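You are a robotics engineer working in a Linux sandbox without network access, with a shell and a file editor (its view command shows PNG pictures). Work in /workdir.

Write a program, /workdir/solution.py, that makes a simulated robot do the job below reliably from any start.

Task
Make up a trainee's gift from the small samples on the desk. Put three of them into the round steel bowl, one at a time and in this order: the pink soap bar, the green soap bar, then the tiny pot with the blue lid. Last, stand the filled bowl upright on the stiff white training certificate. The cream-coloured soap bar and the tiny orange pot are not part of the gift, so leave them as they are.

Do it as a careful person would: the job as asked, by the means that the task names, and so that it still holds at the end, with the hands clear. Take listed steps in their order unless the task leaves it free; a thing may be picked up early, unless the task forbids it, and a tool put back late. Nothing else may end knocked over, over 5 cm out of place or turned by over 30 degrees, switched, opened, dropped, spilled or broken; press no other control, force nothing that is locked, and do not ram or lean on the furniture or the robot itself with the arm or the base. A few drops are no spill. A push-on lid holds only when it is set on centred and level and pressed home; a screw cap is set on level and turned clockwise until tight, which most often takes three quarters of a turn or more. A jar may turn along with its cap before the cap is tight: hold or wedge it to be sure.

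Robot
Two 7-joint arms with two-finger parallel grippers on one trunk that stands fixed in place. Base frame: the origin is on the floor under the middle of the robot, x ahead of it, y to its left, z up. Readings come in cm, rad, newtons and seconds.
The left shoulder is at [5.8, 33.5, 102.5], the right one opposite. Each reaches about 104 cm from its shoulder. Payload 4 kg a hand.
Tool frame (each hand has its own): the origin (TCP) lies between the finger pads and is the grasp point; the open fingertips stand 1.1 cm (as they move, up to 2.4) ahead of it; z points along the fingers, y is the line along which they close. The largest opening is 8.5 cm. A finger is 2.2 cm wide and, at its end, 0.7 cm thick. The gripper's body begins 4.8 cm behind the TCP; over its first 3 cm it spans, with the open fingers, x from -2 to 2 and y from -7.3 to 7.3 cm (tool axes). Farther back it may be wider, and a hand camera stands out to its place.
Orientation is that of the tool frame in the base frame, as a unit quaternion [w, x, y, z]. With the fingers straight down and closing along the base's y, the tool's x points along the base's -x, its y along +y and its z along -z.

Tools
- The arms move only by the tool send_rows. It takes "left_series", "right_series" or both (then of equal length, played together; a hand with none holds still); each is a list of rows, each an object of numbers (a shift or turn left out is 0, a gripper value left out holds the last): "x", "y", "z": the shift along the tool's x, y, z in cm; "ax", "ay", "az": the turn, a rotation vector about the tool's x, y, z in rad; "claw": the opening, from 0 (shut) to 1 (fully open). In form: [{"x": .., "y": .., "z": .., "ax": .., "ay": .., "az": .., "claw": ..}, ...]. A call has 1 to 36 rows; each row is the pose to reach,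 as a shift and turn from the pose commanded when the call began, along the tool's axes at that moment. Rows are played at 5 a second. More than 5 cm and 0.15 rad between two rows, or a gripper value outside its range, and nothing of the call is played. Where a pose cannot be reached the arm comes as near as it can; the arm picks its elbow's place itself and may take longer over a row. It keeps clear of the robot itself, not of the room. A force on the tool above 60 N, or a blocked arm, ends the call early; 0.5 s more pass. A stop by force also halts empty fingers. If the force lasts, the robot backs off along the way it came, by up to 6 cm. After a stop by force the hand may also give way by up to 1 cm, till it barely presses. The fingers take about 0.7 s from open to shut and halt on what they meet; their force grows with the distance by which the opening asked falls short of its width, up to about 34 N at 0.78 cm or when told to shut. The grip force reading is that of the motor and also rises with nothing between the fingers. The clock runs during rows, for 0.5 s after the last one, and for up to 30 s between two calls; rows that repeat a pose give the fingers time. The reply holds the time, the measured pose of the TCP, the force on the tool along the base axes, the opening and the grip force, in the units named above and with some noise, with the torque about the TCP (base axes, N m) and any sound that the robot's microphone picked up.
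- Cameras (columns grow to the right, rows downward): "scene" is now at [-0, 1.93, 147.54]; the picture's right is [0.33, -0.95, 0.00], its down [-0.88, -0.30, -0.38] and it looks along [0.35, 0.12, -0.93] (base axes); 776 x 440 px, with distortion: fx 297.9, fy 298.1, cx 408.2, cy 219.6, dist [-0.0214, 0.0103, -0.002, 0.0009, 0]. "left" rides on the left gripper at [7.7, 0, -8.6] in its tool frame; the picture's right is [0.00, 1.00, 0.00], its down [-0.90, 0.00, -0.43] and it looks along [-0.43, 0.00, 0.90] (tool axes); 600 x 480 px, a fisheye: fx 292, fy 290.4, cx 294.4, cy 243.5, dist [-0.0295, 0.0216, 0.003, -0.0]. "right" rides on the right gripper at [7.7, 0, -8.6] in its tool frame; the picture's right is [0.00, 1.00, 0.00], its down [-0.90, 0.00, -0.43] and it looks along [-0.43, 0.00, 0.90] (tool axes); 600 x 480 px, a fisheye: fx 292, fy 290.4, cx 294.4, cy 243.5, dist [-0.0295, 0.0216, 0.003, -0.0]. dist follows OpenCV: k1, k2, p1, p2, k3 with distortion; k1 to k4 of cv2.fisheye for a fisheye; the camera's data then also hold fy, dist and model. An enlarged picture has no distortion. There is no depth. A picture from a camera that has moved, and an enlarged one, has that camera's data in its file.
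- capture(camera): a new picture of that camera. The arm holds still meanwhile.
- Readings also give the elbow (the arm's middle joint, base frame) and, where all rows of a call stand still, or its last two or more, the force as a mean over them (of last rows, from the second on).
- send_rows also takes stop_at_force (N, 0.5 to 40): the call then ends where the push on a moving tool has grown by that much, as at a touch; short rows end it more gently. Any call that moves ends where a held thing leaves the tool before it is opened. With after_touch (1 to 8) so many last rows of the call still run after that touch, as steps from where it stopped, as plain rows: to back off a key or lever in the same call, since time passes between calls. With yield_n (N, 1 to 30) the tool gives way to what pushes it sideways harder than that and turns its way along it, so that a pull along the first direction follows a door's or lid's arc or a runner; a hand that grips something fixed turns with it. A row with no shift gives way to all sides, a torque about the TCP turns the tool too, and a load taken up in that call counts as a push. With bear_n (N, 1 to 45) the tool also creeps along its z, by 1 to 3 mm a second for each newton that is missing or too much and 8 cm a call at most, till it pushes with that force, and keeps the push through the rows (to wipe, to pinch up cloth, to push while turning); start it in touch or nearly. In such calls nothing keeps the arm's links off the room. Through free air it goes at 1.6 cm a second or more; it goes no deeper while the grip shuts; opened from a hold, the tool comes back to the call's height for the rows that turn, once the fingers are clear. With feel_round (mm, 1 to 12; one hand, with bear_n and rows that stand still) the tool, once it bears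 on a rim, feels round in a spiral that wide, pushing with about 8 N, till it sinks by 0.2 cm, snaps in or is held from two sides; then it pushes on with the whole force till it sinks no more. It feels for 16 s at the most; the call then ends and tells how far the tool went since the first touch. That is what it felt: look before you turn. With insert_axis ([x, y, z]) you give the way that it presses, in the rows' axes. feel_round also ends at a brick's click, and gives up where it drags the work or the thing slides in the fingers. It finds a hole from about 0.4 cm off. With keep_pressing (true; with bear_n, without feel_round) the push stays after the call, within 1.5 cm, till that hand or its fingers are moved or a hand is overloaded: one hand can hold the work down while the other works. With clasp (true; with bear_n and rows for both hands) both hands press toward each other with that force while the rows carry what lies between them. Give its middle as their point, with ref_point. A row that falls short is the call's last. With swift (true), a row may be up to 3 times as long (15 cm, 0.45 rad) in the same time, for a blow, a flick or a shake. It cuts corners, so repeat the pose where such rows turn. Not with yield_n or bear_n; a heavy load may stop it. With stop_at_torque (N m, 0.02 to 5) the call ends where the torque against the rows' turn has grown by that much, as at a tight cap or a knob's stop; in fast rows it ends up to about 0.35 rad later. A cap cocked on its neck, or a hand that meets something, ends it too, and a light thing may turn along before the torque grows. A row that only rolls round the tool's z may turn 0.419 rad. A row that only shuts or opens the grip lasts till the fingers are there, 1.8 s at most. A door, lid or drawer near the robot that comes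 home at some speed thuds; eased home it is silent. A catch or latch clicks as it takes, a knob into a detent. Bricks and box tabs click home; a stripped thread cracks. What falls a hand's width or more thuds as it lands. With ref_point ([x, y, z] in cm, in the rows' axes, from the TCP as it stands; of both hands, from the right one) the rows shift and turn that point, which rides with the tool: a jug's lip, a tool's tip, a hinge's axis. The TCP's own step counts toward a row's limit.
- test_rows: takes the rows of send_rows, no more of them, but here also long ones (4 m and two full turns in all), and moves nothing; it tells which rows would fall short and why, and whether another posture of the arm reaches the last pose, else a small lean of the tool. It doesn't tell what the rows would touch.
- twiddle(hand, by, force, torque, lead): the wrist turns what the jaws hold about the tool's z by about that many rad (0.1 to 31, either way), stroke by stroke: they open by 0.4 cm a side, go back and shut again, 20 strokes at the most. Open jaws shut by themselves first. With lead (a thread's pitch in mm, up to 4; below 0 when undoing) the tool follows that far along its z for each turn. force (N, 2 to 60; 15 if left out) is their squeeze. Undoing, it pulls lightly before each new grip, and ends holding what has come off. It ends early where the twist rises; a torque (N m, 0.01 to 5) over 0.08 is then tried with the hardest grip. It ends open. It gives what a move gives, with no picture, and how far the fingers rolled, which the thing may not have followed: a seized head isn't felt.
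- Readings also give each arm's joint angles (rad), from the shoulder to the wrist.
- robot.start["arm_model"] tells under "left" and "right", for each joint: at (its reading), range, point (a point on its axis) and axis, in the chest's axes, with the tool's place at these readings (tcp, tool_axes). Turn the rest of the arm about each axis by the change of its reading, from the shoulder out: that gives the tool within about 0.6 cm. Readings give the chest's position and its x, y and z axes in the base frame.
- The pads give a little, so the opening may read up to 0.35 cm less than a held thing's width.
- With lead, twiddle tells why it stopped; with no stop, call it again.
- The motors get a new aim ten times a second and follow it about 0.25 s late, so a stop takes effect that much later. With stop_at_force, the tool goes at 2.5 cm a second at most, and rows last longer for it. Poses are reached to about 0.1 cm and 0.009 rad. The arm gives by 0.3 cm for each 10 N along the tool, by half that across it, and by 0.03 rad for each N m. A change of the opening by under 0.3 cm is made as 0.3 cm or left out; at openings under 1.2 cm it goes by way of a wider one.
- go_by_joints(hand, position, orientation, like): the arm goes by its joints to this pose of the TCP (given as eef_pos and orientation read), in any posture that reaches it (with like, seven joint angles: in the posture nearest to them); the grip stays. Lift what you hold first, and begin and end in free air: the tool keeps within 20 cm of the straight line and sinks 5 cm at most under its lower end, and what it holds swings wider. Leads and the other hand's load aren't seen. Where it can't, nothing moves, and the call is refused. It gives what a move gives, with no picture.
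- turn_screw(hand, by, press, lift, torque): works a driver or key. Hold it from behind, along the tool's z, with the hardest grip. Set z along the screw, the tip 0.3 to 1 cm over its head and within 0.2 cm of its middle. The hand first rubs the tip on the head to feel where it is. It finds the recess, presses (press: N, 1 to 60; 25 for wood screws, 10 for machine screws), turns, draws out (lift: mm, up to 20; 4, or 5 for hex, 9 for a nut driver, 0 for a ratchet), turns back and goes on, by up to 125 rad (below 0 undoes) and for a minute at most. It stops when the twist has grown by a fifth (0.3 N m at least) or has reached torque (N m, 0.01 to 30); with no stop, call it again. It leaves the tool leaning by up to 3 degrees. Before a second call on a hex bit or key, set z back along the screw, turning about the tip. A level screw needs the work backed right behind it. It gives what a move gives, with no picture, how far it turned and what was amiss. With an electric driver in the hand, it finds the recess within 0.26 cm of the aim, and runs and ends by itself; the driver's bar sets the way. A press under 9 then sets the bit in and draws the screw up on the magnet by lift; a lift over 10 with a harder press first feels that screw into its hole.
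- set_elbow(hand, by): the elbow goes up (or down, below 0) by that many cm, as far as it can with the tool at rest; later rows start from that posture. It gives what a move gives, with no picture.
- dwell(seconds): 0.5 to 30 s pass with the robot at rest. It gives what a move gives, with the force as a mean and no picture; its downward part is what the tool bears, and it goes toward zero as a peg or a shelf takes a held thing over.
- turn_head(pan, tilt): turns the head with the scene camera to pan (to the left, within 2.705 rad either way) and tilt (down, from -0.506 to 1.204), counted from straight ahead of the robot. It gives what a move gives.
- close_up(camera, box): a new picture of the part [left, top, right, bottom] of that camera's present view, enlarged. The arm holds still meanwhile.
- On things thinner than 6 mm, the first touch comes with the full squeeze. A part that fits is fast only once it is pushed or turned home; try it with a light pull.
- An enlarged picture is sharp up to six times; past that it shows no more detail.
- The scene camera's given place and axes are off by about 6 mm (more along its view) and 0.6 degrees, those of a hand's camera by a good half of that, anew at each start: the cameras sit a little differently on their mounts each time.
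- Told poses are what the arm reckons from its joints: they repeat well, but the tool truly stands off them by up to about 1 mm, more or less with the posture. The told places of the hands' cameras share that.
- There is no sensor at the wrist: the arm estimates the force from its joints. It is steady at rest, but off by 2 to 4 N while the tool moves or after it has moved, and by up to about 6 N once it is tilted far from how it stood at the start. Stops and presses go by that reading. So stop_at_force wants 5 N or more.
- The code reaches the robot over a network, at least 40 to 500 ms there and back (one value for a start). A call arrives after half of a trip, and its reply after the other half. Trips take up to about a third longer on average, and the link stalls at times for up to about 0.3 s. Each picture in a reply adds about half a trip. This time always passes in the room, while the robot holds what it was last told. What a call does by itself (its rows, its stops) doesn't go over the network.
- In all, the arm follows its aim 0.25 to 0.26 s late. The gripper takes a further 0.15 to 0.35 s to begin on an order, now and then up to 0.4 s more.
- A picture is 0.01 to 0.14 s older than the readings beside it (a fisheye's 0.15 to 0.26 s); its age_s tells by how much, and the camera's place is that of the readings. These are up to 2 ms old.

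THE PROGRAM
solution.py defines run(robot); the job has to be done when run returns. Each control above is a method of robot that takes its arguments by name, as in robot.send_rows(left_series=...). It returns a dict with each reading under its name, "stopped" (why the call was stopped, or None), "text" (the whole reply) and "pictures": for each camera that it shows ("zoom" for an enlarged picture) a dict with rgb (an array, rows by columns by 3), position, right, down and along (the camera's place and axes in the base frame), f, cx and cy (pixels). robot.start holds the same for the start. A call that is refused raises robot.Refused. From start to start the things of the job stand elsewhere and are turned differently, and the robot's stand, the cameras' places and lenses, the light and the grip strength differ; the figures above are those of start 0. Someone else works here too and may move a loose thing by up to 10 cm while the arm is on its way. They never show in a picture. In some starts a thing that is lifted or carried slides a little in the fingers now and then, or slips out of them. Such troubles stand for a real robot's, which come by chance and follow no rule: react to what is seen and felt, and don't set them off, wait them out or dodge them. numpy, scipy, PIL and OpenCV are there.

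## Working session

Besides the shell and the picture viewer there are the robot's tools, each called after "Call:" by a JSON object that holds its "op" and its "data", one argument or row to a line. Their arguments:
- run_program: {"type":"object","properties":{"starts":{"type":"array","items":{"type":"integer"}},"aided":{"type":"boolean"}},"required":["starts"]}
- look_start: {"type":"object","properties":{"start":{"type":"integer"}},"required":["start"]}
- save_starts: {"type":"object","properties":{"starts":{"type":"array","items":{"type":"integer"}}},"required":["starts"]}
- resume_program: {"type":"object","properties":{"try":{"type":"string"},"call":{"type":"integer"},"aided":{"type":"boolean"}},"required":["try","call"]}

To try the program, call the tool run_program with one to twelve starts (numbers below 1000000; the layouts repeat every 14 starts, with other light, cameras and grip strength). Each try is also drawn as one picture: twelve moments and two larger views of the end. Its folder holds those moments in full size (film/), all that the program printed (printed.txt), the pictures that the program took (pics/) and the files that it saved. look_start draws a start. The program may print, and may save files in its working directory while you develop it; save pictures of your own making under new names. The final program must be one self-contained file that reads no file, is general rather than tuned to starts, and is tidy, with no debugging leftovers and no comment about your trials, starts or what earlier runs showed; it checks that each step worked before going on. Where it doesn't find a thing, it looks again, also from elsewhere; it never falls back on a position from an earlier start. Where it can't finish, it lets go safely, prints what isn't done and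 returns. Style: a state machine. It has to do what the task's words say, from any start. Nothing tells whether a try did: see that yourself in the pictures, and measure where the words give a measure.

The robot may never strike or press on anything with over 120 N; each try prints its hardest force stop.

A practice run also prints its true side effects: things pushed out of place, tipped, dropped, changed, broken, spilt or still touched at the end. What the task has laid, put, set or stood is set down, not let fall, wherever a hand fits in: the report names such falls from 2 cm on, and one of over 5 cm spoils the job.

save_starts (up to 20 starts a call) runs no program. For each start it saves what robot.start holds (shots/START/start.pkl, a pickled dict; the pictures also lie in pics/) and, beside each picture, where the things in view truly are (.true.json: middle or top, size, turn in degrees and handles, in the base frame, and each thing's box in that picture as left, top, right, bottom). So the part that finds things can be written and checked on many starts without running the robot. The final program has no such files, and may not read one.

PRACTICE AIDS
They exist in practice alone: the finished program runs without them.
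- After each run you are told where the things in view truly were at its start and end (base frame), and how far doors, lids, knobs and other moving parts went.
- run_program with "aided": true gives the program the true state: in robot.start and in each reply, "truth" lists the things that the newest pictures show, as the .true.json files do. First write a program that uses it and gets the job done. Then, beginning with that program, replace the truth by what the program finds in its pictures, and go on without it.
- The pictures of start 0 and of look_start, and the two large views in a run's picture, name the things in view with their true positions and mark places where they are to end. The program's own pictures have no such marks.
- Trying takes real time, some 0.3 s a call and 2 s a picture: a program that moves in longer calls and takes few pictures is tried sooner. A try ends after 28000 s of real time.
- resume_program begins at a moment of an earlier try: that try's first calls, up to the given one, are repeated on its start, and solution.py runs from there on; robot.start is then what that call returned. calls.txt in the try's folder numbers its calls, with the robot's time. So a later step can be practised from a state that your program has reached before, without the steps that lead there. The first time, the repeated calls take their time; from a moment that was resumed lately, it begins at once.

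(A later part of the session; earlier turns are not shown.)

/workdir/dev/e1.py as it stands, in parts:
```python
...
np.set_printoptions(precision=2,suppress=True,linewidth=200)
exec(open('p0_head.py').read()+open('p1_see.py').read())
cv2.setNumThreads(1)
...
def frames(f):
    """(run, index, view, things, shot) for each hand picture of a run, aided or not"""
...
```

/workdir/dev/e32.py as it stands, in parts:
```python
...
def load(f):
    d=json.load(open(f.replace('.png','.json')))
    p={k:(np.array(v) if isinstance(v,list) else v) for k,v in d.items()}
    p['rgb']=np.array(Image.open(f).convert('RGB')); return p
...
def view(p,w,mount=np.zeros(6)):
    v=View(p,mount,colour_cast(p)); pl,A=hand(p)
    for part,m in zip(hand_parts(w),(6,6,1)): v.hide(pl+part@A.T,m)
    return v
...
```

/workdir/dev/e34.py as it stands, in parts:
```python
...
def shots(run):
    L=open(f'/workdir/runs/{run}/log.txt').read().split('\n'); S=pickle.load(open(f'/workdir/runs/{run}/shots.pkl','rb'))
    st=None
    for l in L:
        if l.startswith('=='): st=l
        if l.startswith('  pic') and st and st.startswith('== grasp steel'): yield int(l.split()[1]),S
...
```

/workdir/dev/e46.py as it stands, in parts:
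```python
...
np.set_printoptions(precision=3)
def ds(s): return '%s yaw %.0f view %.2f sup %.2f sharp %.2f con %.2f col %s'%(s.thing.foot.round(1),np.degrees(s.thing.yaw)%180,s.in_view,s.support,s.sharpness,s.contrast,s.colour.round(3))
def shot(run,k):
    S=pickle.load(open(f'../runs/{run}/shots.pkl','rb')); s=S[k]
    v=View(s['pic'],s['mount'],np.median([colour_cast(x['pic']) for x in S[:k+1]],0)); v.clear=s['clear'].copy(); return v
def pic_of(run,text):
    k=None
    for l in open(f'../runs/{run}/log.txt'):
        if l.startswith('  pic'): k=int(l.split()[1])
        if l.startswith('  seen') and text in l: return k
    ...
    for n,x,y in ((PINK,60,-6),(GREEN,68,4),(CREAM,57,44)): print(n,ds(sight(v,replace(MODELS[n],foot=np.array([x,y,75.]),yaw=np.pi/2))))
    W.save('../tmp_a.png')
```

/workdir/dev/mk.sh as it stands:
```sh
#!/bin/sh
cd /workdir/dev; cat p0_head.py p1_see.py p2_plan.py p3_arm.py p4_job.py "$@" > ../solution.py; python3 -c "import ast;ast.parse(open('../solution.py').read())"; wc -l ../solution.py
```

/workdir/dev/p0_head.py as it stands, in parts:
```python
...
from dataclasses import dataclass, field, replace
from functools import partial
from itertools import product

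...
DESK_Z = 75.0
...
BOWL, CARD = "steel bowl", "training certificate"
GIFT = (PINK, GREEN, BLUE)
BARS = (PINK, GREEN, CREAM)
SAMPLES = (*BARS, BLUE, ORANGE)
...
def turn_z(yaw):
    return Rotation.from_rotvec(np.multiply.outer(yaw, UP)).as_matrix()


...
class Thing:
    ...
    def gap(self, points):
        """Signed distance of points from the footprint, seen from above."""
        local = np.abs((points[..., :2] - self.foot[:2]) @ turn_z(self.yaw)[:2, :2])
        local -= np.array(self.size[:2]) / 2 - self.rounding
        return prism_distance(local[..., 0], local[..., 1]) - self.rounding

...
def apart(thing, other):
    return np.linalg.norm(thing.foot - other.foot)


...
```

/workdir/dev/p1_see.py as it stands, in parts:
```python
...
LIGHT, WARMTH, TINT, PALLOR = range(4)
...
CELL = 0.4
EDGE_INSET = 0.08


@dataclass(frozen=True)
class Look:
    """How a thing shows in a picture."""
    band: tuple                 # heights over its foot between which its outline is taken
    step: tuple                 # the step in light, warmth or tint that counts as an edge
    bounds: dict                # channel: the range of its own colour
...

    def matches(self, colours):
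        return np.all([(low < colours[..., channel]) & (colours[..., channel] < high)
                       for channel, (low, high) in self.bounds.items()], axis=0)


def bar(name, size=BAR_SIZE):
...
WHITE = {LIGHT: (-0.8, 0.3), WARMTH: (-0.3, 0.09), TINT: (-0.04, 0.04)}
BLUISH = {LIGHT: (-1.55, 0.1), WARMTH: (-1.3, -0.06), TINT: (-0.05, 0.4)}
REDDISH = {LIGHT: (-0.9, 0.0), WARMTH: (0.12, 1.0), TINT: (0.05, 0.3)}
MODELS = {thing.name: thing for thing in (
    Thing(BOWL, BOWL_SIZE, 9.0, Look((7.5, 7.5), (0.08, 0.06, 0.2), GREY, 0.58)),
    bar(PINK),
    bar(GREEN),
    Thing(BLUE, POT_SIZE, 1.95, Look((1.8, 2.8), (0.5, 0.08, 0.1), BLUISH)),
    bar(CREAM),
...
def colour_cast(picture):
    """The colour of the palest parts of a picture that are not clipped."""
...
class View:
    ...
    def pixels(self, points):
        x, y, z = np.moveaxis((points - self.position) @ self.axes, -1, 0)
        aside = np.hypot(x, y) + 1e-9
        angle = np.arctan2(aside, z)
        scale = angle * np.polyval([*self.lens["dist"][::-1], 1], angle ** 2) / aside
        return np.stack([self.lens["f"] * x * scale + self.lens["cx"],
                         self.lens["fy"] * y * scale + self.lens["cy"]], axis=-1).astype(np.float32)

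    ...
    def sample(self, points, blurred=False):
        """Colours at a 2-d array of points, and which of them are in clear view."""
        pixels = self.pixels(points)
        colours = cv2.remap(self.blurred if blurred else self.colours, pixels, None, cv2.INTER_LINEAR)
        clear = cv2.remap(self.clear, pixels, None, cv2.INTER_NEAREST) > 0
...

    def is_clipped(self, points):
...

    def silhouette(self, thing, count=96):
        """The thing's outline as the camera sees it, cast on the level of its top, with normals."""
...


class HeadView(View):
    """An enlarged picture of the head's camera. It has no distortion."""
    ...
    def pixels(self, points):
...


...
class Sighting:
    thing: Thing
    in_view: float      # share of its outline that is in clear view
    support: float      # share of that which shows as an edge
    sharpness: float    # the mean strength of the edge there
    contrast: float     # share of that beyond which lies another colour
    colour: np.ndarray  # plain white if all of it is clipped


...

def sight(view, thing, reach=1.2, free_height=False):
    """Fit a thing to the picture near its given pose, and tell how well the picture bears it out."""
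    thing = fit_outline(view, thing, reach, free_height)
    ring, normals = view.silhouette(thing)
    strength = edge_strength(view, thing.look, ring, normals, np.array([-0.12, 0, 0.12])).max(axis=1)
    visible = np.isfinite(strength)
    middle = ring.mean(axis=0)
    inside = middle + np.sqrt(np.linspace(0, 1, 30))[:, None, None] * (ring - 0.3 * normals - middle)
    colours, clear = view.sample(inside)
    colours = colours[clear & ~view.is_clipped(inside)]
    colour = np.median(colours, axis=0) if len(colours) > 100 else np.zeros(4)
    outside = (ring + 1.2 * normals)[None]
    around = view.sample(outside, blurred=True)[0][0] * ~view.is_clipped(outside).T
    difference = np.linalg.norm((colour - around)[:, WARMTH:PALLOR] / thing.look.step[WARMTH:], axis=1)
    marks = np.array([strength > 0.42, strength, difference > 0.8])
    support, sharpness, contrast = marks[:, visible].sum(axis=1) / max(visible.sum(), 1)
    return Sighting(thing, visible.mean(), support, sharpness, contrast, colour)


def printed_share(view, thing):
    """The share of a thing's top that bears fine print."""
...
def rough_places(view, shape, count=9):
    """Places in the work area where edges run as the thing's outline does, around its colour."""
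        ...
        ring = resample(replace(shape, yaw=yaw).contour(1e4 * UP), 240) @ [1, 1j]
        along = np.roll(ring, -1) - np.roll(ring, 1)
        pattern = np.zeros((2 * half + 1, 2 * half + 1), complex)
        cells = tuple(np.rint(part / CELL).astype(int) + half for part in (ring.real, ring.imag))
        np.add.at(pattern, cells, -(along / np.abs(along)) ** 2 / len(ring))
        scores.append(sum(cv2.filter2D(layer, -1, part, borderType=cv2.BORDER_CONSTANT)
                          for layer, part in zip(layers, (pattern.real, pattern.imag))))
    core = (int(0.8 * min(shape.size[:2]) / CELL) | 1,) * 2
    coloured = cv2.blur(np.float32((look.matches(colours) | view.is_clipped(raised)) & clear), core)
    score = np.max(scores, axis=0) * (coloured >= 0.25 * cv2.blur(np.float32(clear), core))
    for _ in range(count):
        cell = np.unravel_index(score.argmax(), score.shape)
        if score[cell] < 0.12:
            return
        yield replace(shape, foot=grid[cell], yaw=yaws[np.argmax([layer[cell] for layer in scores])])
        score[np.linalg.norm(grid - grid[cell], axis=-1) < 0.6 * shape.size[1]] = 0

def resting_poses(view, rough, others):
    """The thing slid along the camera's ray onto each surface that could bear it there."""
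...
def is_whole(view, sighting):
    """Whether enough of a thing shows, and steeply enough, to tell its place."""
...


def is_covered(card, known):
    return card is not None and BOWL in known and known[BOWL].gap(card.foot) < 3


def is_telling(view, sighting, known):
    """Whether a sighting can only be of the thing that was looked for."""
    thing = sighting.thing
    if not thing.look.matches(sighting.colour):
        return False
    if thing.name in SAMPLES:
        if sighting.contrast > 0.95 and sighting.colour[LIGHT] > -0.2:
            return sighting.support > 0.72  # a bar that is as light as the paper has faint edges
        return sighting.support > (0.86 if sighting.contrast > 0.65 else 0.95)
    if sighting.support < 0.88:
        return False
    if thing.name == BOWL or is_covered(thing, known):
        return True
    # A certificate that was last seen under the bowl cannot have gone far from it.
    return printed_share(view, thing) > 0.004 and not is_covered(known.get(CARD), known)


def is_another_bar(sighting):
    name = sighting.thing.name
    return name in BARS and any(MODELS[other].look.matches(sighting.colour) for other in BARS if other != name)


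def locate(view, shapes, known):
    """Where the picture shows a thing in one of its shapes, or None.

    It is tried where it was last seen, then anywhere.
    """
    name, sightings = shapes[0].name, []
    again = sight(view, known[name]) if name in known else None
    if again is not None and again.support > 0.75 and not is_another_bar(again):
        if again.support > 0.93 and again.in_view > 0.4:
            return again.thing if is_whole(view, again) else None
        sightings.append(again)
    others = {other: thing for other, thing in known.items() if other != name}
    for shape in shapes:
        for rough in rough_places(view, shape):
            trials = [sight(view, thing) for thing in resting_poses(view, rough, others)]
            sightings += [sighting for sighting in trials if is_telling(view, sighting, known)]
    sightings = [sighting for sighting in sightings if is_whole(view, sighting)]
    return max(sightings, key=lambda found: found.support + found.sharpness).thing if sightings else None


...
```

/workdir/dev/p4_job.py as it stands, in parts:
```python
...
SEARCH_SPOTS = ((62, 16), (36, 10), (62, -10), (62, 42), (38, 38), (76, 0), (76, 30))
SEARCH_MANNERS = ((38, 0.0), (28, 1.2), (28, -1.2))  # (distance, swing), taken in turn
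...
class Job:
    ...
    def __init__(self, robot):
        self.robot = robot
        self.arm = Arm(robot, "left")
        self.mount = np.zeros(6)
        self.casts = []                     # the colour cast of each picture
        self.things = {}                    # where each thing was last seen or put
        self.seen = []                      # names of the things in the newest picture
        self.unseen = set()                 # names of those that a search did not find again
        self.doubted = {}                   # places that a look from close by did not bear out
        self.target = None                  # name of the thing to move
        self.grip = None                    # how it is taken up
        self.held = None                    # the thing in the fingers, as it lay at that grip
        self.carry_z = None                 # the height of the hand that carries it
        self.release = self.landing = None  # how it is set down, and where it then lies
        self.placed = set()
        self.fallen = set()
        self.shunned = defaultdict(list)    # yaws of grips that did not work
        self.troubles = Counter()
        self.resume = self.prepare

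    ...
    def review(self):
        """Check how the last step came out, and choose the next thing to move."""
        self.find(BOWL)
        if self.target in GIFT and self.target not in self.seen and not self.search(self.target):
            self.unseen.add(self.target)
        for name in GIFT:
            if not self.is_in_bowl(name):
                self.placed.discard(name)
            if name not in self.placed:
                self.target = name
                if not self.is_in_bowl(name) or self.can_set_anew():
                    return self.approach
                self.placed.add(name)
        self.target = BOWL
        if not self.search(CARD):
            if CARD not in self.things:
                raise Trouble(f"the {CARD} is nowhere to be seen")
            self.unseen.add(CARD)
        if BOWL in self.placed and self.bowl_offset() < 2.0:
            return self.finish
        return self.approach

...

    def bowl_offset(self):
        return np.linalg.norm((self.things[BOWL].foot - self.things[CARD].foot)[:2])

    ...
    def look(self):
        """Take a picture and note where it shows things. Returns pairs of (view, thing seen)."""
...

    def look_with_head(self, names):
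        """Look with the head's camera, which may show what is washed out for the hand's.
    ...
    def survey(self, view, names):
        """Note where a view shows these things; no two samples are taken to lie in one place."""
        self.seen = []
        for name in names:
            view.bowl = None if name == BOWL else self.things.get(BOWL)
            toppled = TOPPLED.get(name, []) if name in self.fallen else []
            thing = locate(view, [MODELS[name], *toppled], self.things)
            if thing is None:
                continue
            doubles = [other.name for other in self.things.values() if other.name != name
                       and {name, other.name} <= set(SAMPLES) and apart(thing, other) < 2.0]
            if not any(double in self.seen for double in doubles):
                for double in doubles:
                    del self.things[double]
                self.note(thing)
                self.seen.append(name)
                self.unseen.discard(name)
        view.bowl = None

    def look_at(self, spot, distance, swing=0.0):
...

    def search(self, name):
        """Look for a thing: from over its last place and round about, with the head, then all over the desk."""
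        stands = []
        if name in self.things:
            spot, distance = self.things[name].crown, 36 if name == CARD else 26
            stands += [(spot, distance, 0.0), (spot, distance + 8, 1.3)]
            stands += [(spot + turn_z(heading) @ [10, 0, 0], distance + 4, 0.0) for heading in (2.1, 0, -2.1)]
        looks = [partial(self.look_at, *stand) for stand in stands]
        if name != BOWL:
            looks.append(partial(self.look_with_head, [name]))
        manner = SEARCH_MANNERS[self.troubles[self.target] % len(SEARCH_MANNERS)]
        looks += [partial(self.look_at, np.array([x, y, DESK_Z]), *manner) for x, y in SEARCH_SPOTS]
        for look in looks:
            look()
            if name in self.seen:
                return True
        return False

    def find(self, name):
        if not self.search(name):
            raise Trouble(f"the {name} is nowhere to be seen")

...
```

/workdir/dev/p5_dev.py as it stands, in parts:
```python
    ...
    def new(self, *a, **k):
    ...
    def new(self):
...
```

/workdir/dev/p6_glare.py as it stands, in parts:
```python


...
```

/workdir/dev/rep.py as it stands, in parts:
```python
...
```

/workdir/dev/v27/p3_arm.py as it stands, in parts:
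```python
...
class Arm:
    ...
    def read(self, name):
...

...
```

View /workdir/tmp_a.png

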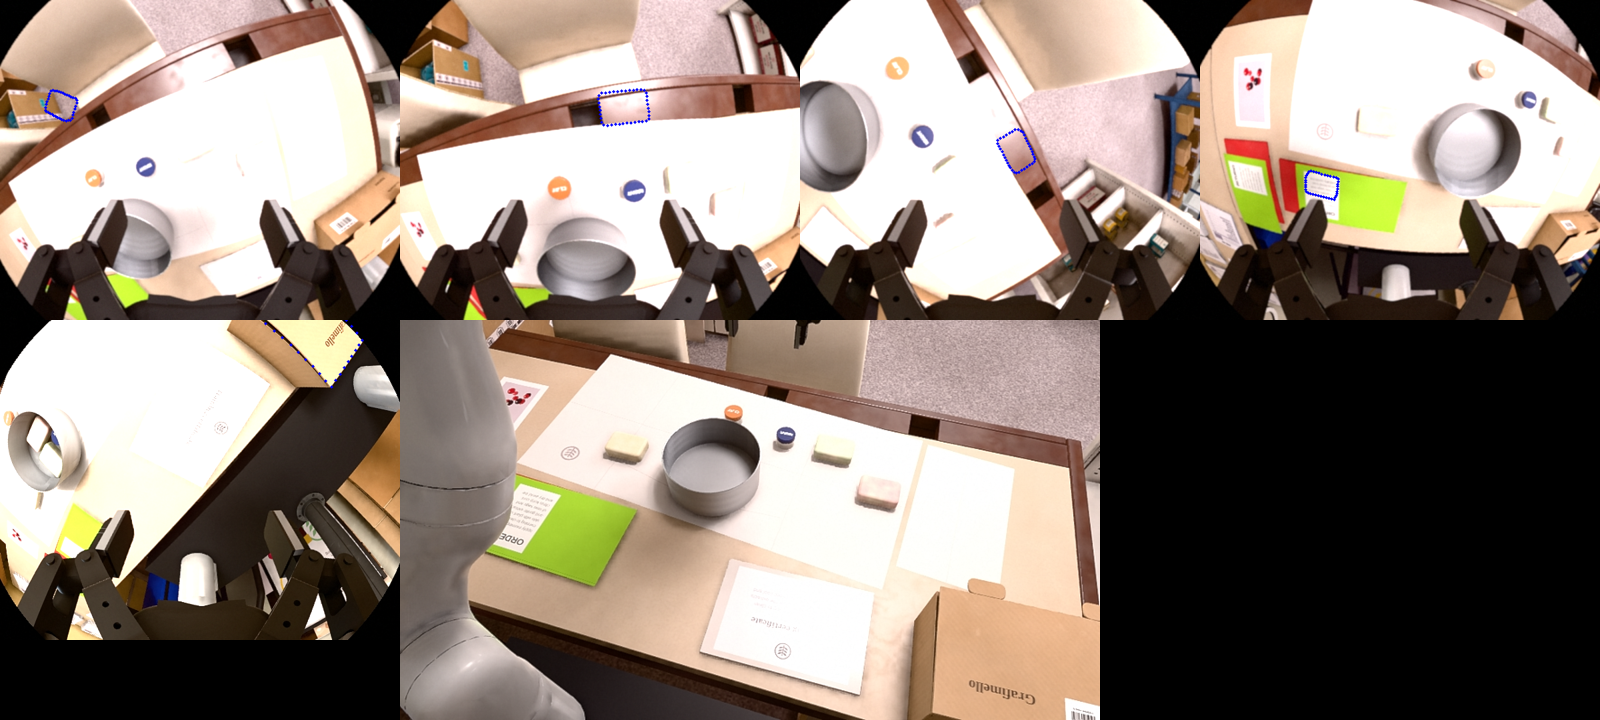

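```bash
cd /workdir/dev; python3 - <<'E'
def sub(f, *pairs):
    s=open(f).read()
    for a,b in pairs:
        assert s.count(a)==1,(f,a,s.count(a)); s=s.replace(a,b)
    open(f,'w').write(s)
sub('p0_head.py',('from functools import partial\n',''))
sub('p1_see.py',
('EDGE_INSET = 0.08\n','''EDGE_INSET = 0.08
LONGEST_SHOVE = 15.0


def fits(colours, bounds):
    return np.all([(low < colours[..., channel]) & (colours[..., channel] < high)
                   for channel, (low, high) in bounds.items()], axis=0)
'''),
('''
    def matches(self, colours):
        return np.all([(low < colours[..., channel]) & (colours[..., channel] < high)
                       for channel, (low, high) in self.bounds.items()], axis=0)
''',''),
('''BLUISH = ''','''DESKTOP = {LIGHT: (-1.1, 0.3), WARMTH: (-0.3, 0.35), TINT: (-0.06, 0.045)}
BLUISH = '''),
('''    colour: np.ndarray  # plain white if all of it is clipped
''','''    backdrop: float     # share of that beyond which lies paper or desk
    colour: np.ndarray
'''),
('''def sight(view, thing, reach=1.2, free_height=False):''','''def own_colour(view, points):
    """The colour of a surface. Its hue is read where it is not clipped, and is plain white if there is no such part."""
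    colours, clear = view.sample(points)
    if clear.sum() < 100:
        return np.zeros(4)
    unclipped = colours[clear & ~view.is_clipped(points)]
    colour = np.median(unclipped, axis=0) if len(unclipped) > 100 else np.zeros(4)
    # Clipping only takes from light and warmth, so what the whole surface shows of them is the least it has.
    colour[:TINT] = np.maximum(colour, np.median(colours[clear], axis=0))[:TINT]
    return colour


def sight(view, thing, reach=1.2, free_height=False):'''),
('''    inside = middle + np.sqrt(np.linspace(0, 1, 30))[:, None, None] * (ring - 0.3 * normals - middle)
    colours, clear = view.sample(inside)
    colours = colours[clear & ~view.is_clipped(inside)]
    colour = np.median(colours, axis=0) if len(colours) > 100 else np.zeros(4)
''','''    colour = own_colour(view, middle + np.sqrt(np.linspace(0, 1, 30))[:, None, None] * (ring - 0.3 * normals - middle))
'''),
('''    marks = np.array([strength > 0.42, strength, difference > 0.8])
    support, sharpness, contrast = marks[:, visible].sum(axis=1) / max(visible.sum(), 1)
    return Sighting(thing, visible.mean(), support, sharpness, contrast, colour)
''','''    marks = np.array([strength > 0.42, strength, difference > 0.8, fits(around, DESKTOP)])
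    support, sharpness, contrast, backdrop = marks[:, visible].sum(axis=1) / max(visible.sum(), 1)
    return Sighting(thing, visible.mean(), support, sharpness, contrast, backdrop, colour)
'''),
('(look.matches(colours) |','(fits(colours, look.bounds) |'),
('if not thing.look.matches(sighting.colour):','if not fits(sighting.colour, thing.look.bounds):'),
('any(MODELS[other].look.matches(sighting.colour) for other in BARS if other != name)','any(fits(sighting.colour, MODELS[other].look.bounds) for other in BARS if other != name)'),
('''    return card is not None and BOWL in known and known[BOWL].gap(card.foot) < 3
''','''    return BOWL in known and known[BOWL].gap(card.foot) < 3
'''),
('''    if thing.name in SAMPLES:
        if sighting.contrast''','''    if thing.name in SAMPLES:
        if thing.foot[2] == DESK_Z and sighting.backdrop < 0.55:
            return False
        if sighting.contrast'''),
('''    # A certificate that was last seen under the bowl cannot have gone far from it.
    return printed_share(view, thing) > 0.004 and not is_covered(known.get(CARD), known)
''','''    return sighting.in_view > 0.6 and printed_share(view, thing) > 0.004
'''),
('''def locate(view, shapes, known):
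    """Where the picture shows a thing in one of its shapes, or None.

    It is tried where it was last seen, then anywhere.
''','''def locate(view, shapes, known, lost=False):
    """Where the picture shows a thing in one of its shapes, or None.

    It is tried where it was last seen, then near there; one that is lost or new may be anywhere.
'''),
('''            trials = [sight(view, thing) for thing in resting_poses(view, rough, others)]
            sightings += [sighting for sighting in trials if is_telling(view, sighting, known)]
''','''            if lost or name not in known or apart(rough, known[name]) < LONGEST_SHOVE:
                trials = [sight(view, thing) for thing in resting_poses(view, rough, others)]
                sightings += [sighting for sighting in trials if is_telling(view, sighting, known)]
'''))
s=open('p4_job.py').read()
a=s.index('    def search(self, name):'); b=s.index('    def find(self, name):')
s=s[:a]+'''    def looks_for(self, name):
        """Look by turns from over a thing's last place and round about, with the head, then all over the desk."""
        if name in self.things:
            spot, distance = self.things[name].crown, 36 if name == CARD else 26
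            yield self.look_at(spot, distance)
            yield self.look_at(spot, distance + 8, 1.3)
            for heading in (2.1, 0, -2.1):
                yield self.look_at(spot + turn_z(heading) @ [10, 0, 0], distance + 4)
        if not self.may_be_hidden(name):
            self.lost.add(name)
        if name != BOWL:
            yield self.look_with_head([name])
        manner = SEARCH_MANNERS[self.troubles[self.target] % len(SEARCH_MANNERS)]
        for x, y in SEARCH_SPOTS:
            yield self.look_at(np.array([x, y, DESK_Z]), *manner)

    def search(self, name):
        return any(name in self.seen for _ in self.looks_for(name))

'''+s[b:]
open('p4_job.py','w').write(s)
sub('p4_job.py',
('''        self.doubted = {} ''','''        self.lost = set()                   # names of those that may be far from their last place
        self.doubted = {} '''),
('''            if CARD not in self.things:
                raise Trouble''','''            if not self.may_be_hidden(CARD):
                raise Trouble'''),
('''    def bowl_offset(self):''','''    def may_be_hidden(self, name):
        """Whether the bowl may hide a thing: a sample that was set into it, or the certificate beneath it."""
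        if name == CARD:
            return CARD in self.things and is_covered(self.things[CARD], self.things)
        return name in GIFT and name in self.placed

    def bowl_offset(self):'''),
('[MODELS[name], *toppled], self.things)','[MODELS[name], *toppled], self.things, name in self.lost)'),
('''                self.unseen.discard(name)
''','''                self.unseen.discard(name)
                self.lost.discard(name)
'''))
E
./mk.sh; grep -n 'matches' p*.py | head; cat > e47.py <<'E'
from e1 import *
from multiprocessing import Pool
def one(f):
    rows=[]
    for name,i,v,K,s in frames(f):
        if s['heldname'] or s['place'][2]<85: continue
        for n in SAMPLES:
            if n not in K or K[n].foot[2]>75.1: continue
            r=sight(v,K[n])
            if is_whole(v,r): rows.append((n,r.backdrop,name,i,r.thing.foot[2]==75,r.thing.foot[2]-75))
    return rows
if __name__=='__main__':
    fs=sorted(glob.glob('../runs/00[89]*/shots.pkl')+glob.glob('../runs/01[0356]*/shots.pkl'))
    with Pool(2) as p: R=sum(p.map(one,fs,1),[])
    for n in SAMPLES:
        d=[r[1] for r in R if r[0]==n]; print(n,len(d),np.percentile(d,[0,1,10,50]))
    print(sorted(R,key=lambda r:r[1])[:4], np.mean([r[4] for r in R]))
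E
export OMP_NUM_THREADS=1 OPENBLAS_NUM_THREADS=1; python3 e47.py; sed -i "s/con %.2f col %s'%(s.thing.foot.round(1),np.degrees(s.thing.yaw)%180,s.in_view,s.support,s.sharpness,s.contrast,/con %.2f back %.2f col %s'%(s.thing.foot.round(1),np.degrees(s.thing.yaw)%180,s.in_view,s.support,s.sharpness,s.contrast,s.backdrop,/" e46.py; python3 e46.py
```

```text
1184 ../solution.py
pink soap bar 84 [1. 1. 1. 1.]
green soap bar 138 [0.28 0.55 1.   1.  ]
cream soap bar 213 [1. 1. 1. 1.]
pot with the blue lid 175 [1. 1. 1. 1.]
orange pot 135 [0.97 1.   1.   1.  ]
[('green soap bar', np.float64(0.28125), '016_start30', 22, np.True_, np.float64(0.0)), ('green soap bar', np.float64(0.2916666666666667), '016_start30', 24, np.True_, np.float64(0.0)), ('orange pot', np.float64(0.96875), '016_start28', 5, np.True_, np.float64(0.0)), ('pink soap bar', np.float64(1.0), '008_start1', 0, np.True_, np.float64(0.0))] 1.0
[89.1 26.2 75. ] yaw 39 view 1.00 sup 0.92 sharp 0.69 con 0.95 back 0.44 col [-0.516  0.097  0.058  0.075] clip 0.57
[81.7 13.2 75. ] yaw 87 view 1.00 sup 0.86 sharp 0.74 con 0.89 back 0.73 col [-0.15   0.096  0.065  0.083] clip 0.51
[80.6  1.1 75. ] yaw 87 view 1.00 sup 0.96 sharp 0.72 con 0.83 back 0.56 col [-0.391  0.102  0.065  0.084] clip 0.54
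[40.5 55.4 75. ] yaw 84 view 0.81 sup 0.90 sharp 0.83 con 1.00 back 0.14 col [-0.111  0.044 -0.015 -0.007] clip 0.61
[ 26.6 -30.4  75. ] yaw 4 view 0.38 sup 1.00 sharp 0.96 con 0.89 back 0.00 col [0.    0.186 0.    0.   ] clip 0.54
head [56.2 25.4 75. ] yaw 0 view 1.00 sup 1.00 sharp 0.86 con 0.89 back 0.90 col [-0.608 -0.051 -0.008 -0.019] [0.125 0.035 0.   ]
pink soap bar [59.8 -6.2 75. ] yaw 88 view 1.00 sup 0.99 sharp 0.65 con 1.00 back 1.00 col [-0.102  0.16   0.042  0.07 ]
green soap bar [68.   3.8 75. ] yaw 90 view 1.00 sup 1.00 sharp 0.65 con 1.00 back 1.00 col [-0.068  0.161 -0.067 -0.038]
cream soap bar [57.2 44.2 75. ] yaw 88 view 1.00 sup 1.00 sharp 0.69 con 1.00 back 1.00 col [-0.116  0.206 -0.037 -0.   ]
```

```bash
cd /workdir/dev; sed -i 's/if thing.foot\[2\] == DESK_Z and sighting.backdrop < 0.55:/if thing.foot[2] < DESK_Z + 0.3 and sighting.backdrop < 0.6:/' p1_see.py; ./mk.sh p5_dev.py p6_glare.py; awk 'length>120{print FILENAME": "FNR}' p[0-4]_*.py
```

```text
1246 ../solution.py
```

Call:
{"op": "run_program", "data": {
  "starts": [0,12,35,6,11,22]
}}

```text
start 0: the program ran to its end; ended at 319 s after 168 calls; force stops 0; side effects: none; picture: runs/033_start0/film.png
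truly, at the start (base frame, cm): unstamped soap bar middle [60.0, -6.0, 76.2], turned 90.0 degrees; steel wash bowl middle [55.0, 25.0, 78.8], turned 90.0 degrees; unstamped soap bar middle [68.0, 4.0, 76.2], turned 90.0 degrees; sample pot middle [68.0, 14.0, 76.4], turned 90.0 degrees; certificate holder middle [30.8, 3.9, 75.2], turned 91.0 degrees; toner box lid middle [29.2, -29.8, 87.2], turned to 4.6 degrees (shut 0.0, open 130.0); large white wrapping sheet middle [62.2, 25.5, 75.0], its own corners [[76.6, -13.0, 75.0], [83.6, 60.6, 75.0], [47.8, 64.1, 75.1], [40.7, -9.6, 75.0]], 100% lying open; unstamped soap bar middle [57.0, 44.0, 76.2], turned 90.0 degrees; sample pot middle [71.0, 26.0, 76.4], turned 90.0 degrees; green folder middle [36.2, 49.5, 75.5], its own corners [[43.9, 36.2, 75.3], [44.8, 62.2, 75.5], [28.4, 62.8, 75.5], [27.5, 36.8, 75.4]], 100% lying open; toner box middle [28.8, -29.8, 80.6], turned 92.0 degrees; new toner cartridge middle [28.8, -29.8, 79.4], turned 92.0 degrees; red board folder middle [36.6, 54.5, 75.2], turned 87.0 degrees
truly, at the end (base frame, cm): unstamped soap bar middle [33.4, 1.2, 77.6], turned 53.0 degrees; steel wash bowl middle [30.2, 3.3, 79.3], turned 82.0 degrees; unstamped soap bar middle [26.7, 4.1, 77.6], turned 143.0 degrees; sample pot middle [32.0, 8.2, 77.8], turned 179.0 degrees; certificate holder middle [30.2, 3.8, 75.2], turned 90.0 degrees; toner box lid middle [29.2, -29.8, 87.2], turned to 4.6 degrees (shut 0.0, open 130.0); large white wrapping sheet middle [62.2, 25.5, 75.0], its own corners [[76.6, -13.0, 75.0], [83.6, 60.6, 75.0], [47.8, 64.1, 75.1], [40.7, -9.6, 75.0]], 100% lying open; sample pot middle [71.0, 26.0, 76.4], turned 90.0 degrees; toner box middle [28.8, -29.8, 80.6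], turned 92.0 degrees; new toner cartridge middle [28.8, -29.8, 79.4], turned 92.0 degrees; unstamped soap bar middle [57.0, 44.0, 76.2], turned 90.0 degrees
truly, parts that move: toner box lid turns from 0 (shut) to 130 (open) degrees: 4.6 at the start, 4.6 to 4.6 on the way, 4.6 at the end
carry_sample: the green soap bar has slipped out of the fingers
carry_bowl: the steel bowl does not hang well in the fingers
The gift is made up and stands on the certificate.

start 12: the program ran to its end; ended at 325 s after 162 calls; force stops 0; side effects: wash bowl tipped; sample pot on the floor; wash bowl was dropped, not set down; steel wash bowl was let fall 21 cm into its place; picture: runs/033_start12/film.png
truly, at the start (base frame, cm): unstamped soap bar middle [54.6, -6.2, 76.2], turned -91.0 degrees; steel wash bowl middle [51.3, 16.0, 78.8], turned 92.0 degrees; unstamped soap bar middle [68.0, 4.0, 76.2], turned 90.0 degrees; sample pot middle [68.0, 14.0, 76.4], turned 90.0 degrees; certificate holder middle [30.2, 0.4, 75.2], turned 88.0 degrees; toner box lid middle [29.2, -29.8, 87.2], turned to 4.6 degrees (shut 0.0, open 130.0); large white wrapping sheet middle [62.2, 25.5, 75.0], its own corners [[76.6, -13.0, 75.0], [83.6, 60.6, 75.0], [47.8, 64.1, 75.1], [40.7, -9.6, 75.0]], 100% lying open; unstamped soap bar middle [57.0, 44.0, 76.2], turned 90.0 degrees; wrapping paper offcut middle [60.0, -21.2, 75.0], its own corners [[74.1, -31.1, 75.0], [75.8, -14.1, 75.0], [45.9, -11.3, 75.0], [44.3, -28.2, 75.0]], 100% lying open; sample pot middle [71.0, 26.0, 76.4], turned 90.0 degrees; toner box middle [28.8, -29.8, 80.6], turned 92.0 degrees; new toner cartridge middle [28.8, -29.8, 79.4], turned 92.0 degrees; green folder middle [36.2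, 49.5, 75.5], its own corners [[43.9, 36.2, 75.3], [44.8, 62.2, 75.5], [28.4, 62.8, 75.5], [27.5, 36.8, 75.4]], 100% lying open; red board folder middle [36.6, 54.5, 75.2], turned 87.0 degrees
truly, at the end (base frame, cm): unstamped soap bar middle [11.3, 67.2, 49.4], turned -99.0 degrees; steel wash bowl middle [10.0, 67.5, 53.7], turned 73.0 degrees; unstamped soap bar middle [4.8, 68.3, 46.7], turned -175.0 degrees; sample pot middle [14.9, 112.9, 2.0], turned -100.0 degrees; certificate holder middle [30.2, 0.4, 75.2], turned 88.0 degrees; toner box lid middle [29.2, -29.8, 87.2], turned to 4.6 degrees (shut 0.0, open 130.0); large white wrapping sheet middle [62.2, 25.5, 75.0], its own corners [[76.6, -13.0, 75.0], [83.6, 60.6, 75.0], [47.8, 64.1, 75.1], [40.7, -9.6, 75.0]], 100% lying open; sample pot middle [71.0, 26.0, 76.4], turned 90.0 degrees; toner box middle [28.8, -29.8, 80.6], turned 92.0 degrees; new toner cartridge middle [28.8, -29.8, 79.4], turned 92.0 degrees; unstamped soap bar middle [57.0, 44.0, 76.2], turned 90.0 degrees
truly, parts that move: toner box lid turns from 0 (shut) to 130 (open) degrees: 4.6 at the start, 4.6 to 4.6 on the way, 4.6 at the end; ring light key slides from 0 (shut) to 2 (open) mm: -0 at the start, -0 to -0 on the way, -0 at the end; office chair seat turns from -180 (shut) to 180 (open) degrees: 0 at the start, 0 to 0 on the way, 0 at the end
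The gift is made up and stands on the certificate.

start 35: the program ran to its end; ended at 287 s after 132 calls; force stops 0; side effects: none; picture: runs/033_start35/film.png
truly, at the start (base frame, cm): unstamped soap bar middle [64.8, -6.7, 76.2], turned 83.0 degrees; steel wash bowl middle [55.0, 25.0, 78.8], turned 90.0 degrees; unstamped soap bar middle [68.0, 4.0, 76.2], turned 90.0 degrees; sample pot middle [68.0, 14.0, 76.4], turned 90.0 degrees; certificate holder middle [30.7, 1.1, 75.3], turned 98.0 degrees; toner box lid middle [29.2, -29.8, 87.2], turned to 4.6 degrees (shut 0.0, open 130.0); toner box middle [28.8, -29.8, 80.6], turned 92.0 degrees; wrapping paper offcut middle [60.0, -21.2, 75.0], its own corners [[74.1, -31.1, 75.0], [75.8, -14.1, 75.0], [45.9, -11.3, 75.0], [44.3, -28.2, 75.0]], 100% lying open; new toner cartridge middle [28.8, -29.8, 79.4], turned 92.0 degrees; large white wrapping sheet middle [62.2, 25.5, 75.0], its own corners [[76.6, -13.0, 75.0], [83.6, 60.6, 75.0], [47.8, 64.1, 75.1], [40.7, -9.6, 75.0]], 100% lying open; unstamped soap bar middle [57.0, 44.0, 76.2], turned 90.0 degrees; green folder middle [36.2, 49.5, 75.5], its own corners [[43.9, 36.2, 75.3], [44.8, 62.2, 75.5], [28.4, 62.8, 75.5], [27.5, 36.8, 75.4]], 100% lying open
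truly, at the end (base frame, cm): unstamped soap bar middle [26.4, 0.9, 77.6], turned 74.0 degrees; steel wash bowl middle [30.3, 0.8, 79.3], turned 84.0 degrees; unstamped soap bar middle [33.0, -1.5, 77.6], turned 164.0 degrees; sample pot middle [32.4, 5.1, 77.8], turned 169.0 degrees; certificate holder middle [30.7, 1.0, 75.3], turned 98.0 degrees; toner box lid middle [29.2, -29.8, 87.2], turned to 4.6 degrees (shut 0.0, open 130.0); large white wrapping sheet middle [62.2, 25.5, 75.0], its own corners [[76.6, -13.0, 75.0], [83.6, 60.6, 75.0], [47.8, 64.1, 75.1], [40.7, -9.6, 75.0]], 100% lying open; sample pot middle [71.0, 26.0, 76.4], turned 90.0 degrees; toner box middle [28.8, -29.8, 80.6], turned 92.0 degrees; new toner cartridge middle [28.8, -29.8, 79.4], turned 92.0 degrees; unstamped soap bar middle [57.0, 44.0, 76.2], turned 90.0 degrees
truly, parts that move: toner box lid turns from 0 (shut) to 130 (open) degrees: 4.6 at the start, 4.6 to 4.6 on the way, 4.6 at the end
The gift is made up and stands on the certificate.

start 6: the program ran to its end; ended at 278 s after 146 calls; force stops 0; side effects: none; picture: runs/033_start6/film.png
truly, at the start (base frame, cm): unstamped soap bar middle [63.0, -5.8, 76.2], turned -150.0 degrees; steel wash bowl middle [55.0, 25.0, 78.8], turned 90.0 degrees; unstamped soap bar middle [68.0, 4.0, 76.2], turned 90.0 degrees; sample pot middle [68.0, 14.0, 76.4], turned 90.0 degrees; certificate holder middle [29.9, 10.3, 75.3], turned -69.0 degrees; toner box lid middle [29.2, -29.8, 87.2], turned to 4.6 degrees (shut 0.0, open 130.0); unstamped soap bar middle [57.0, 44.0, 76.2], turned 90.0 degrees; toner box middle [28.8, -29.8, 80.6], turned 92.0 degrees; green folder middle [36.2,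 49.5, 75.5], its own corners [[43.9, 36.2, 75.3], [44.8, 62.2, 75.5], [28.4, 62.8, 75.5], [27.5, 36.8, 75.4]], 100% lying open; large white wrapping sheet middle [62.2, 25.5, 75.0], its own corners [[76.6, -13.0, 75.0], [83.6, 60.6, 75.0], [47.8, 64.1, 75.1], [40.7, -9.6, 75.0]], 100% lying open; new toner cartridge middle [28.8, -29.8, 79.4], turned 92.0 degrees; red board folder middle [36.6, 54.5, 75.2], turned 87.0 degrees; sample pot middle [71.0, 26.0, 76.4], turned 90.0 degrees; wrapping paper offcut middle [60.0, -21.2, 75.0], its own corners [[74.1, -31.1, 75.0], [75.8, -14.1, 75.0], [45.9, -11.3, 75.0], [44.3, -28.2, 75.0]], 100% lying open
truly, at the end (base frame, cm): unstamped soap bar middle [28.8, 12.8, 77.6], turned -144.0 degrees; steel wash bowl middle [30.8, 9.8, 79.3], turned 95.0 degrees; unstamped soap bar middle [31.7, 6.1, 77.6], turned 126.0 degrees; sample pot middle [36.0, 11.2, 77.8], turned 121.0 degrees; certificate holder middle [29.9, 10.2, 75.3], turned -69.0 degrees; toner box lid middle [29.2, -29.8, 87.2], turned to 4.6 degrees (shut 0.0, open 130.0); large white wrapping sheet middle [62.2, 25.5, 75.0], its own corners [[76.6, -13.0, 75.0], [83.6, 60.6, 75.0], [47.8, 64.1, 75.1], [40.7, -9.6, 75.0]], 100% lying open; sample pot middle [71.0, 26.0, 76.4], turned 90.0 degrees; toner box middle [28.8, -29.8, 80.6], turned 92.0 degrees; new toner cartridge middle [28.8, -29.8, 79.4], turned 92.0 degrees; unstamped soap bar middle [57.0, 44.0, 76.2], turned 90.0 degrees
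truly, parts that move: toner box lid turns from 0 (shut) to 130 (open) degrees: 4.6 at the start, 4.6 to 4.6 on the way, 4.6 at the end
carry_sample: the green soap bar has slipped out of the fingers
carry_sample: the green soap bar has slipped out of the fingers
The gift is made up and stands on the certificate.

start 11: the program ran to its end; ended at 271 s after 135 calls; force stops 0; side effects: none; picture: runs/033_start11/film.png
truly, at the start (base frame, cm): unstamped soap bar middle [63.1, 7.1, 76.2], turned -81.0 degrees; steel wash bowl middle [60.0, 30.0, 78.8], turned 90.0 degrees; unstamped soap bar middle [73.0, 9.0, 76.2], turned 90.0 degrees; sample pot middle [73.0, 19.0, 76.4], turned 90.0 degrees; certificate holder middle [34.7, 11.9, 75.3], turned -129.0 degrees; toner box lid middle [34.2, -24.7, 87.2], turned to 4.6 degrees (shut 0.0, open 130.0); toner box middle [33.8, -24.8, 80.6], turned 92.0 degrees; new toner cartridge middle [33.8, -24.8, 79.4], turned 92.0 degrees
truly, at the end (base frame, cm): unstamped soap bar middle [38.3, 13.6, 77.6], turned -63.0 degrees; steel wash bowl middle [34.9, 11.9, 79.3], turned 91.0 degrees; unstamped soap bar middle [31.2, 11.8, 77.6], turned -143.0 degrees; sample pot middle [35.5, 6.6, 77.8], turned 22.0 degrees; certificate holder middle [34.7, 11.9, 75.3], turned -129.0 degrees; toner box lid middle [34.2, -24.7, 87.2], turned to 4.6 degrees (shut 0.0, open 130.0); large white wrapping sheet middle [67.2, 30.5, 75.0], its own corners [[81.6, -8.0, 75.0], [88.6, 65.6, 75.0], [52.8, 69.1, 75.1], [45.7, -4.6, 75.0]], 100% lying open; toner box middle [33.8, -24.8, 80.6], turned 92.0 degrees; sample pot middle [76.0, 31.0, 76.4], turned 90.0 degrees; new toner cartridge middle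 [33.8, -24.8, 79.4], turned 92.0 degrees
truly, parts that move: toner box lid turns from 0 (shut) to 130 (open) degrees: 4.6 at the start, 4.6 to 4.6 on the way, 4.6 at the end
carry_sample: the green soap bar has slipped out of the fingers
The gift is made up and stands on the certificate.

start 22: the program ran to its end; ended at 245 s after 124 calls; force stops 0; side effects: none; picture: runs/033_start22/film.png
truly, at the start (base frame, cm): unstamped soap bar middle [62.0, 1.5, 76.2], turned -20.0 degrees; steel wash bowl middle [60.0, 30.0, 78.8], turned 90.0 degrees; unstamped soap bar middle [73.0, 9.0, 76.2], turned 90.0 degrees; sample pot middle [73.0, 19.0, 76.4], turned 90.0 degrees; certificate holder middle [35.2, 13.8, 75.3], turned -172.0 degrees; toner box lid middle [34.2, -24.7, 87.2], turned to 4.6 degrees (shut 0.0, open 130.0); toner box middle [33.8, -24.8, 80.6], turned 92.0 degrees; new toner cartridge middle [33.8, -24.8, 79.4], turned 92.0 degrees; wrapping paper offcut middle [65.0, -16.2, 75.0], its own corners [[79.1, -26.1, 75.0], [80.7, -9.1, 75.0], [50.9, -6.3, 75.0], [49.3, -23.2, 75.0]], 100% lying open; green folder middle [41.2, 54.5, 75.5], its own corners [[48.9, 41.2, 75.3], [49.8, 67.2, 75.5], [33.4, 67.8, 75.5], [32.5, 41.8, 75.4]], 100% lying open; unstamped soap bar middle [62.0, 49.0, 76.2], turned 90.0 degrees
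truly, at the end (base frame, cm): unstamped soap bar middle [36.5, 17.7, 77.6], turned -16.0 degrees; steel wash bowl middle [35.9, 13.8, 79.3], turned 97.0 degrees; unstamped soap bar middle [33.4, 11.2, 77.6], turned 73.0 degrees; sample pot middle [40.4, 11.3, 77.8], turned 76.0 degrees; certificate holder middle [35.2, 13.6, 75.3], turned -172.0 degrees; toner box lid middle [34.2, -24.7, 87.2], turned to 4.6 degrees (shut 0.0, open 130.0); large white wrapping sheet middle [67.2, 30.5, 75.0], its own corners [[81.6, -8.0, 75.0], [88.6, 65.6, 75.0], [52.8, 69.1, 75.1], [45.7, -4.6, 75.0]], 100% lying open; toner box middle [33.8, -24.8, 80.6], turned 92.0 degrees; sample pot middle [76.0, 31.0, 76.4], turned 90.0 degrees; new toner cartridge middle [33.8, -24.8, 79.4], turned 92.0 degrees
truly, parts that move: toner box lid turns from 0 (shut) to 130 (open) degrees: 4.6 at the start, 4.6 to 4.6 on the way, 4.6 at the end
The gift is made up and stands on the certificate.
```

```bash
cd /workdir; grep -n 'train(\|HEAD\|^==' runs/033_start12/log.txt | sed 's/steel([^)]*)//;s/blue ([^)]*)//;s/orang([^)]*)//;s/pink ([^)]*)//;s/green([^)]*)//;s/cream([^)]*)//' | cut -c1-150; grep -A6 '== set_down steel' runs/033_start12/log.txt | cut -c1-170; python3 dev/rep.py 033 032 | grep -v stayed | cut -c1-200 | grep 'touch\|_start' | cut -c1-60
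```

```text
1:== prepare None t=0
4:== calibrate None t=14
17:  HEAD ['pink soap bar', 'green soap bar', 'cream soap bar', 'training certificate'] ->   
19:== review None t=38
23:== approach pink soap bar t=44
43:  HEAD ['pink soap bar'] -> 
45:== grasp pink soap bar t=80
50:== carry_sample pink soap bar t=87
56:== set_down pink soap bar t=93
61:== review pink soap bar t=105
77:== approach green soap bar t=125
97:  HEAD ['green soap bar'] -> 
99:== grasp green soap bar t=160
104:== carry_sample green soap bar t=167
110:== set_down green soap bar t=172
114:== review green soap bar t=183
121:== approach pot with the blue lid t=191
126:== grasp pot with the blue lid t=197
131:== carry_sample pot with the blue lid t=205
137:== set_down pot with the blue lid t=212
141:== review pot with the blue lid t=223
146:  HEAD ['training certificate'] ->
161:  seen   train(19.9 58.4 75.0 88)
162:== approach steel bowl t=253
167:== grasp steel bowl t=260
172:== carry_bowl steel bowl t=267
230:== set_down steel bowl t=306
234:== review steel bowl t=314
237:  seen   train(19.4 59.4 75.0 -90)
240:  seen   train(19.9 60.2 75.0 86)
241:== finish steel bowl t=319
243:END       train(19.9 60.2 75.0 86)
== set_down steel bowl t=306
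  move [15.5 65.9 82.2] [ 0.52 -0.01  0.  ] off [ 0.  -0.   1.2] w 0.41 stopped in row 13 (left hand): the force on the tool changed by as muc
  opening 3.6 3.66
  move [15.5 65.9 90.2] [ 0.53 -0.   -0.  ] off [ 0.1 -0.  -0.1] w 3.59 
== review steel bowl t=314
  move [ 17.3  53.9 100.4] [ 1.05  0.   -0.  ] off [-0. -0. -0.] w 8.51 
  pic 58
032_start0 pics 73 ['mount [ 0.29 -0.26  0.73] [0.04 0.18 0.
    touch
032_start12 pics 75 ['mount [0.18 0.23 0.19] [-0.08  0.09  0
    touch
032_start28015 pics 39 ['mount [-0.14 -0.03  0.26] [-0.14  0
    touch 0.1 0.0 0.4 0.1
032_start3 pics 65 ['mount [-0.32 -0.05  0.61] [ 0.03 -0.02 
    touch 0.1 0.1 0.0 0.0
032_start35 pics 80 ['mount [-0.27  0.33  0.35] [-0.18  0.01
    touch 0.1 2.5 2.5 0.1 0.2 -0.5
032_start9 pics 107 ['mount [-0.1   0.58 -0.3 ] [ 0.32 -0.05
    touch 1.3 1.2 2.3 2.1 2.3 2.2 0.1 0.4 0.0
033_start0 pics 57 ['mount [ 0.26 -0.27  0.72] [0.05 0.24 0.
    touch 0.1 0.0 0.0 -0.3
033_start11 pics 47 ['mount [-0.05  0.13  0.1 ] [0.02 0.02 0
    touch 0.1 0.1 0.0 0.0
033_start12 pics 60 ['mount [0.18 0.23 0.19] [-0.08  0.1   0
    touch 1.3 1.2 0.7 0.0 0.2
033_start22 pics 43 ['mount [0.11 0.14 0.41] [0.25 0.12 0.13
    touch 0.4 1.0 0.1 0.6
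033_start35 pics 47 ['mount [-0.27  0.33  0.37] [-0.18  0.01
    touch 0.1 0.1 0.1 0.1
033_start6 pics 49 ['mount [-0.1   0.01  0.44] [0.15 0.24 0.
    touch 0.0 0.1 0.3 0.3
```

```bash
cd /workdir/dev; cat > e48.py <<'E'
from e46 import *
W=Image.new('RGB',(1600,800))
run='033_start12'
v=shot(run,pic_of(run,'train(19.9 58.4')); s=sight(v,replace(MODELS[CARD],foot=np.array([19.9,58.4,75]),yaw=np.radians(88)),.2); print(ds(s),printed_share(v,s.thing))
im=v.lens['rgb'].copy()
for q in v.pixels(v.silhouette(s.thing,60)[0]): cv2.circle(im,(int(q[0]),int(q[1])),2,(255,0,0),-1)
W.paste(Image.fromarray(im).resize((500,400)),(0,0))
true=replace(MODELS[CARD],foot=np.array([30.2,0.4,75]),yaw=np.radians(88))
for j,f in enumerate(sorted(glob.glob(f'../runs/{run}/pics/*zoom.png'))[::3]):
    p=load(f); v=HeadView(p,np.zeros(6),colour_cast(p)); b=replace(MODELS[BOWL],foot=np.array([51.3,16,75.])); s=sight(v,b,2.5); v.position+=b.foot-s.thing.foot
    v.bowl=b; s=sight(v,true); print('head',ds(s),printed_share(v,s.thing),[r.foot.round() for r in rough_places(v,MODELS[CARD])][:3])
    im=p['rgb'].copy()
    for q in v.pixels(v.silhouette(s.thing,60)[0]): cv2.circle(im,(int(q[0]),int(q[1])),1,(255,0,0),-1)
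    W.paste(Image.fromarray(im).resize((700,400)),(500,0))
k0=pic_of(run,'train(19.9 58.4')
for j,k in enumerate(range(k0-4,k0)):
    v=shot(run,k); s=sight(v,true); print(k,ds(s),printed_share(v,s.thing)); W.paste(Image.fromarray(v.lens['rgb']).resize((400,320)),(400*j,420))
W.save('../tmp_a.png')
E
python3 e48.py
```

```text
[20.  58.3 75. ] yaw 87 view 0.85 sup 0.89 sharp 0.76 con 0.93 back 0.27 col [-0.178  0.087 -0.003  0.027] 0.19514705882352942
head [29.9  0.2 75. ] yaw 88 view 1.00 sup 1.00 sharp 0.79 con 1.00 back 1.00 col [0.035 0.009 0.004 0.006] 0.0013235294117647058 [array([30.,  0., 75.]), array([36., 50., 75.]), array([ 62., -22.,  75.])]
head [29.9  0.5 75. ] yaw 88 view 1.00 sup 1.00 sharp 0.80 con 1.00 back 1.00 col [0.033 0.009 0.004 0.006] 0.0013235294117647058 [array([30.,  0., 75.]), array([ 62., -21.,  75.]), array([37., 51., 75.])]
32 [30.1  0.1 75. ] yaw 89 view 0.67 sup 0.69 sharp 0.47 con 0.08 back 1.00 col [0. 0. 0. 0.] 0.0
33 [30.1  0.2 75. ] yaw 89 view 1.00 sup 0.78 sharp 0.63 con 0.00 back 1.00 col [0. 0. 0. 0.] 0.0
34 [30.   0.3 75. ] yaw 89 view 0.50 sup 1.00 sharp 0.78 con 0.00 back 1.00 col [0. 0. 0. 0.] 0.00411764705882353
35 [30.2 -0.7 75. ] yaw 88 view 0.22 sup 0.81 sharp 0.52 con 0.00 back 1.00 col [0. 0. 0. 0.] 0.0
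```

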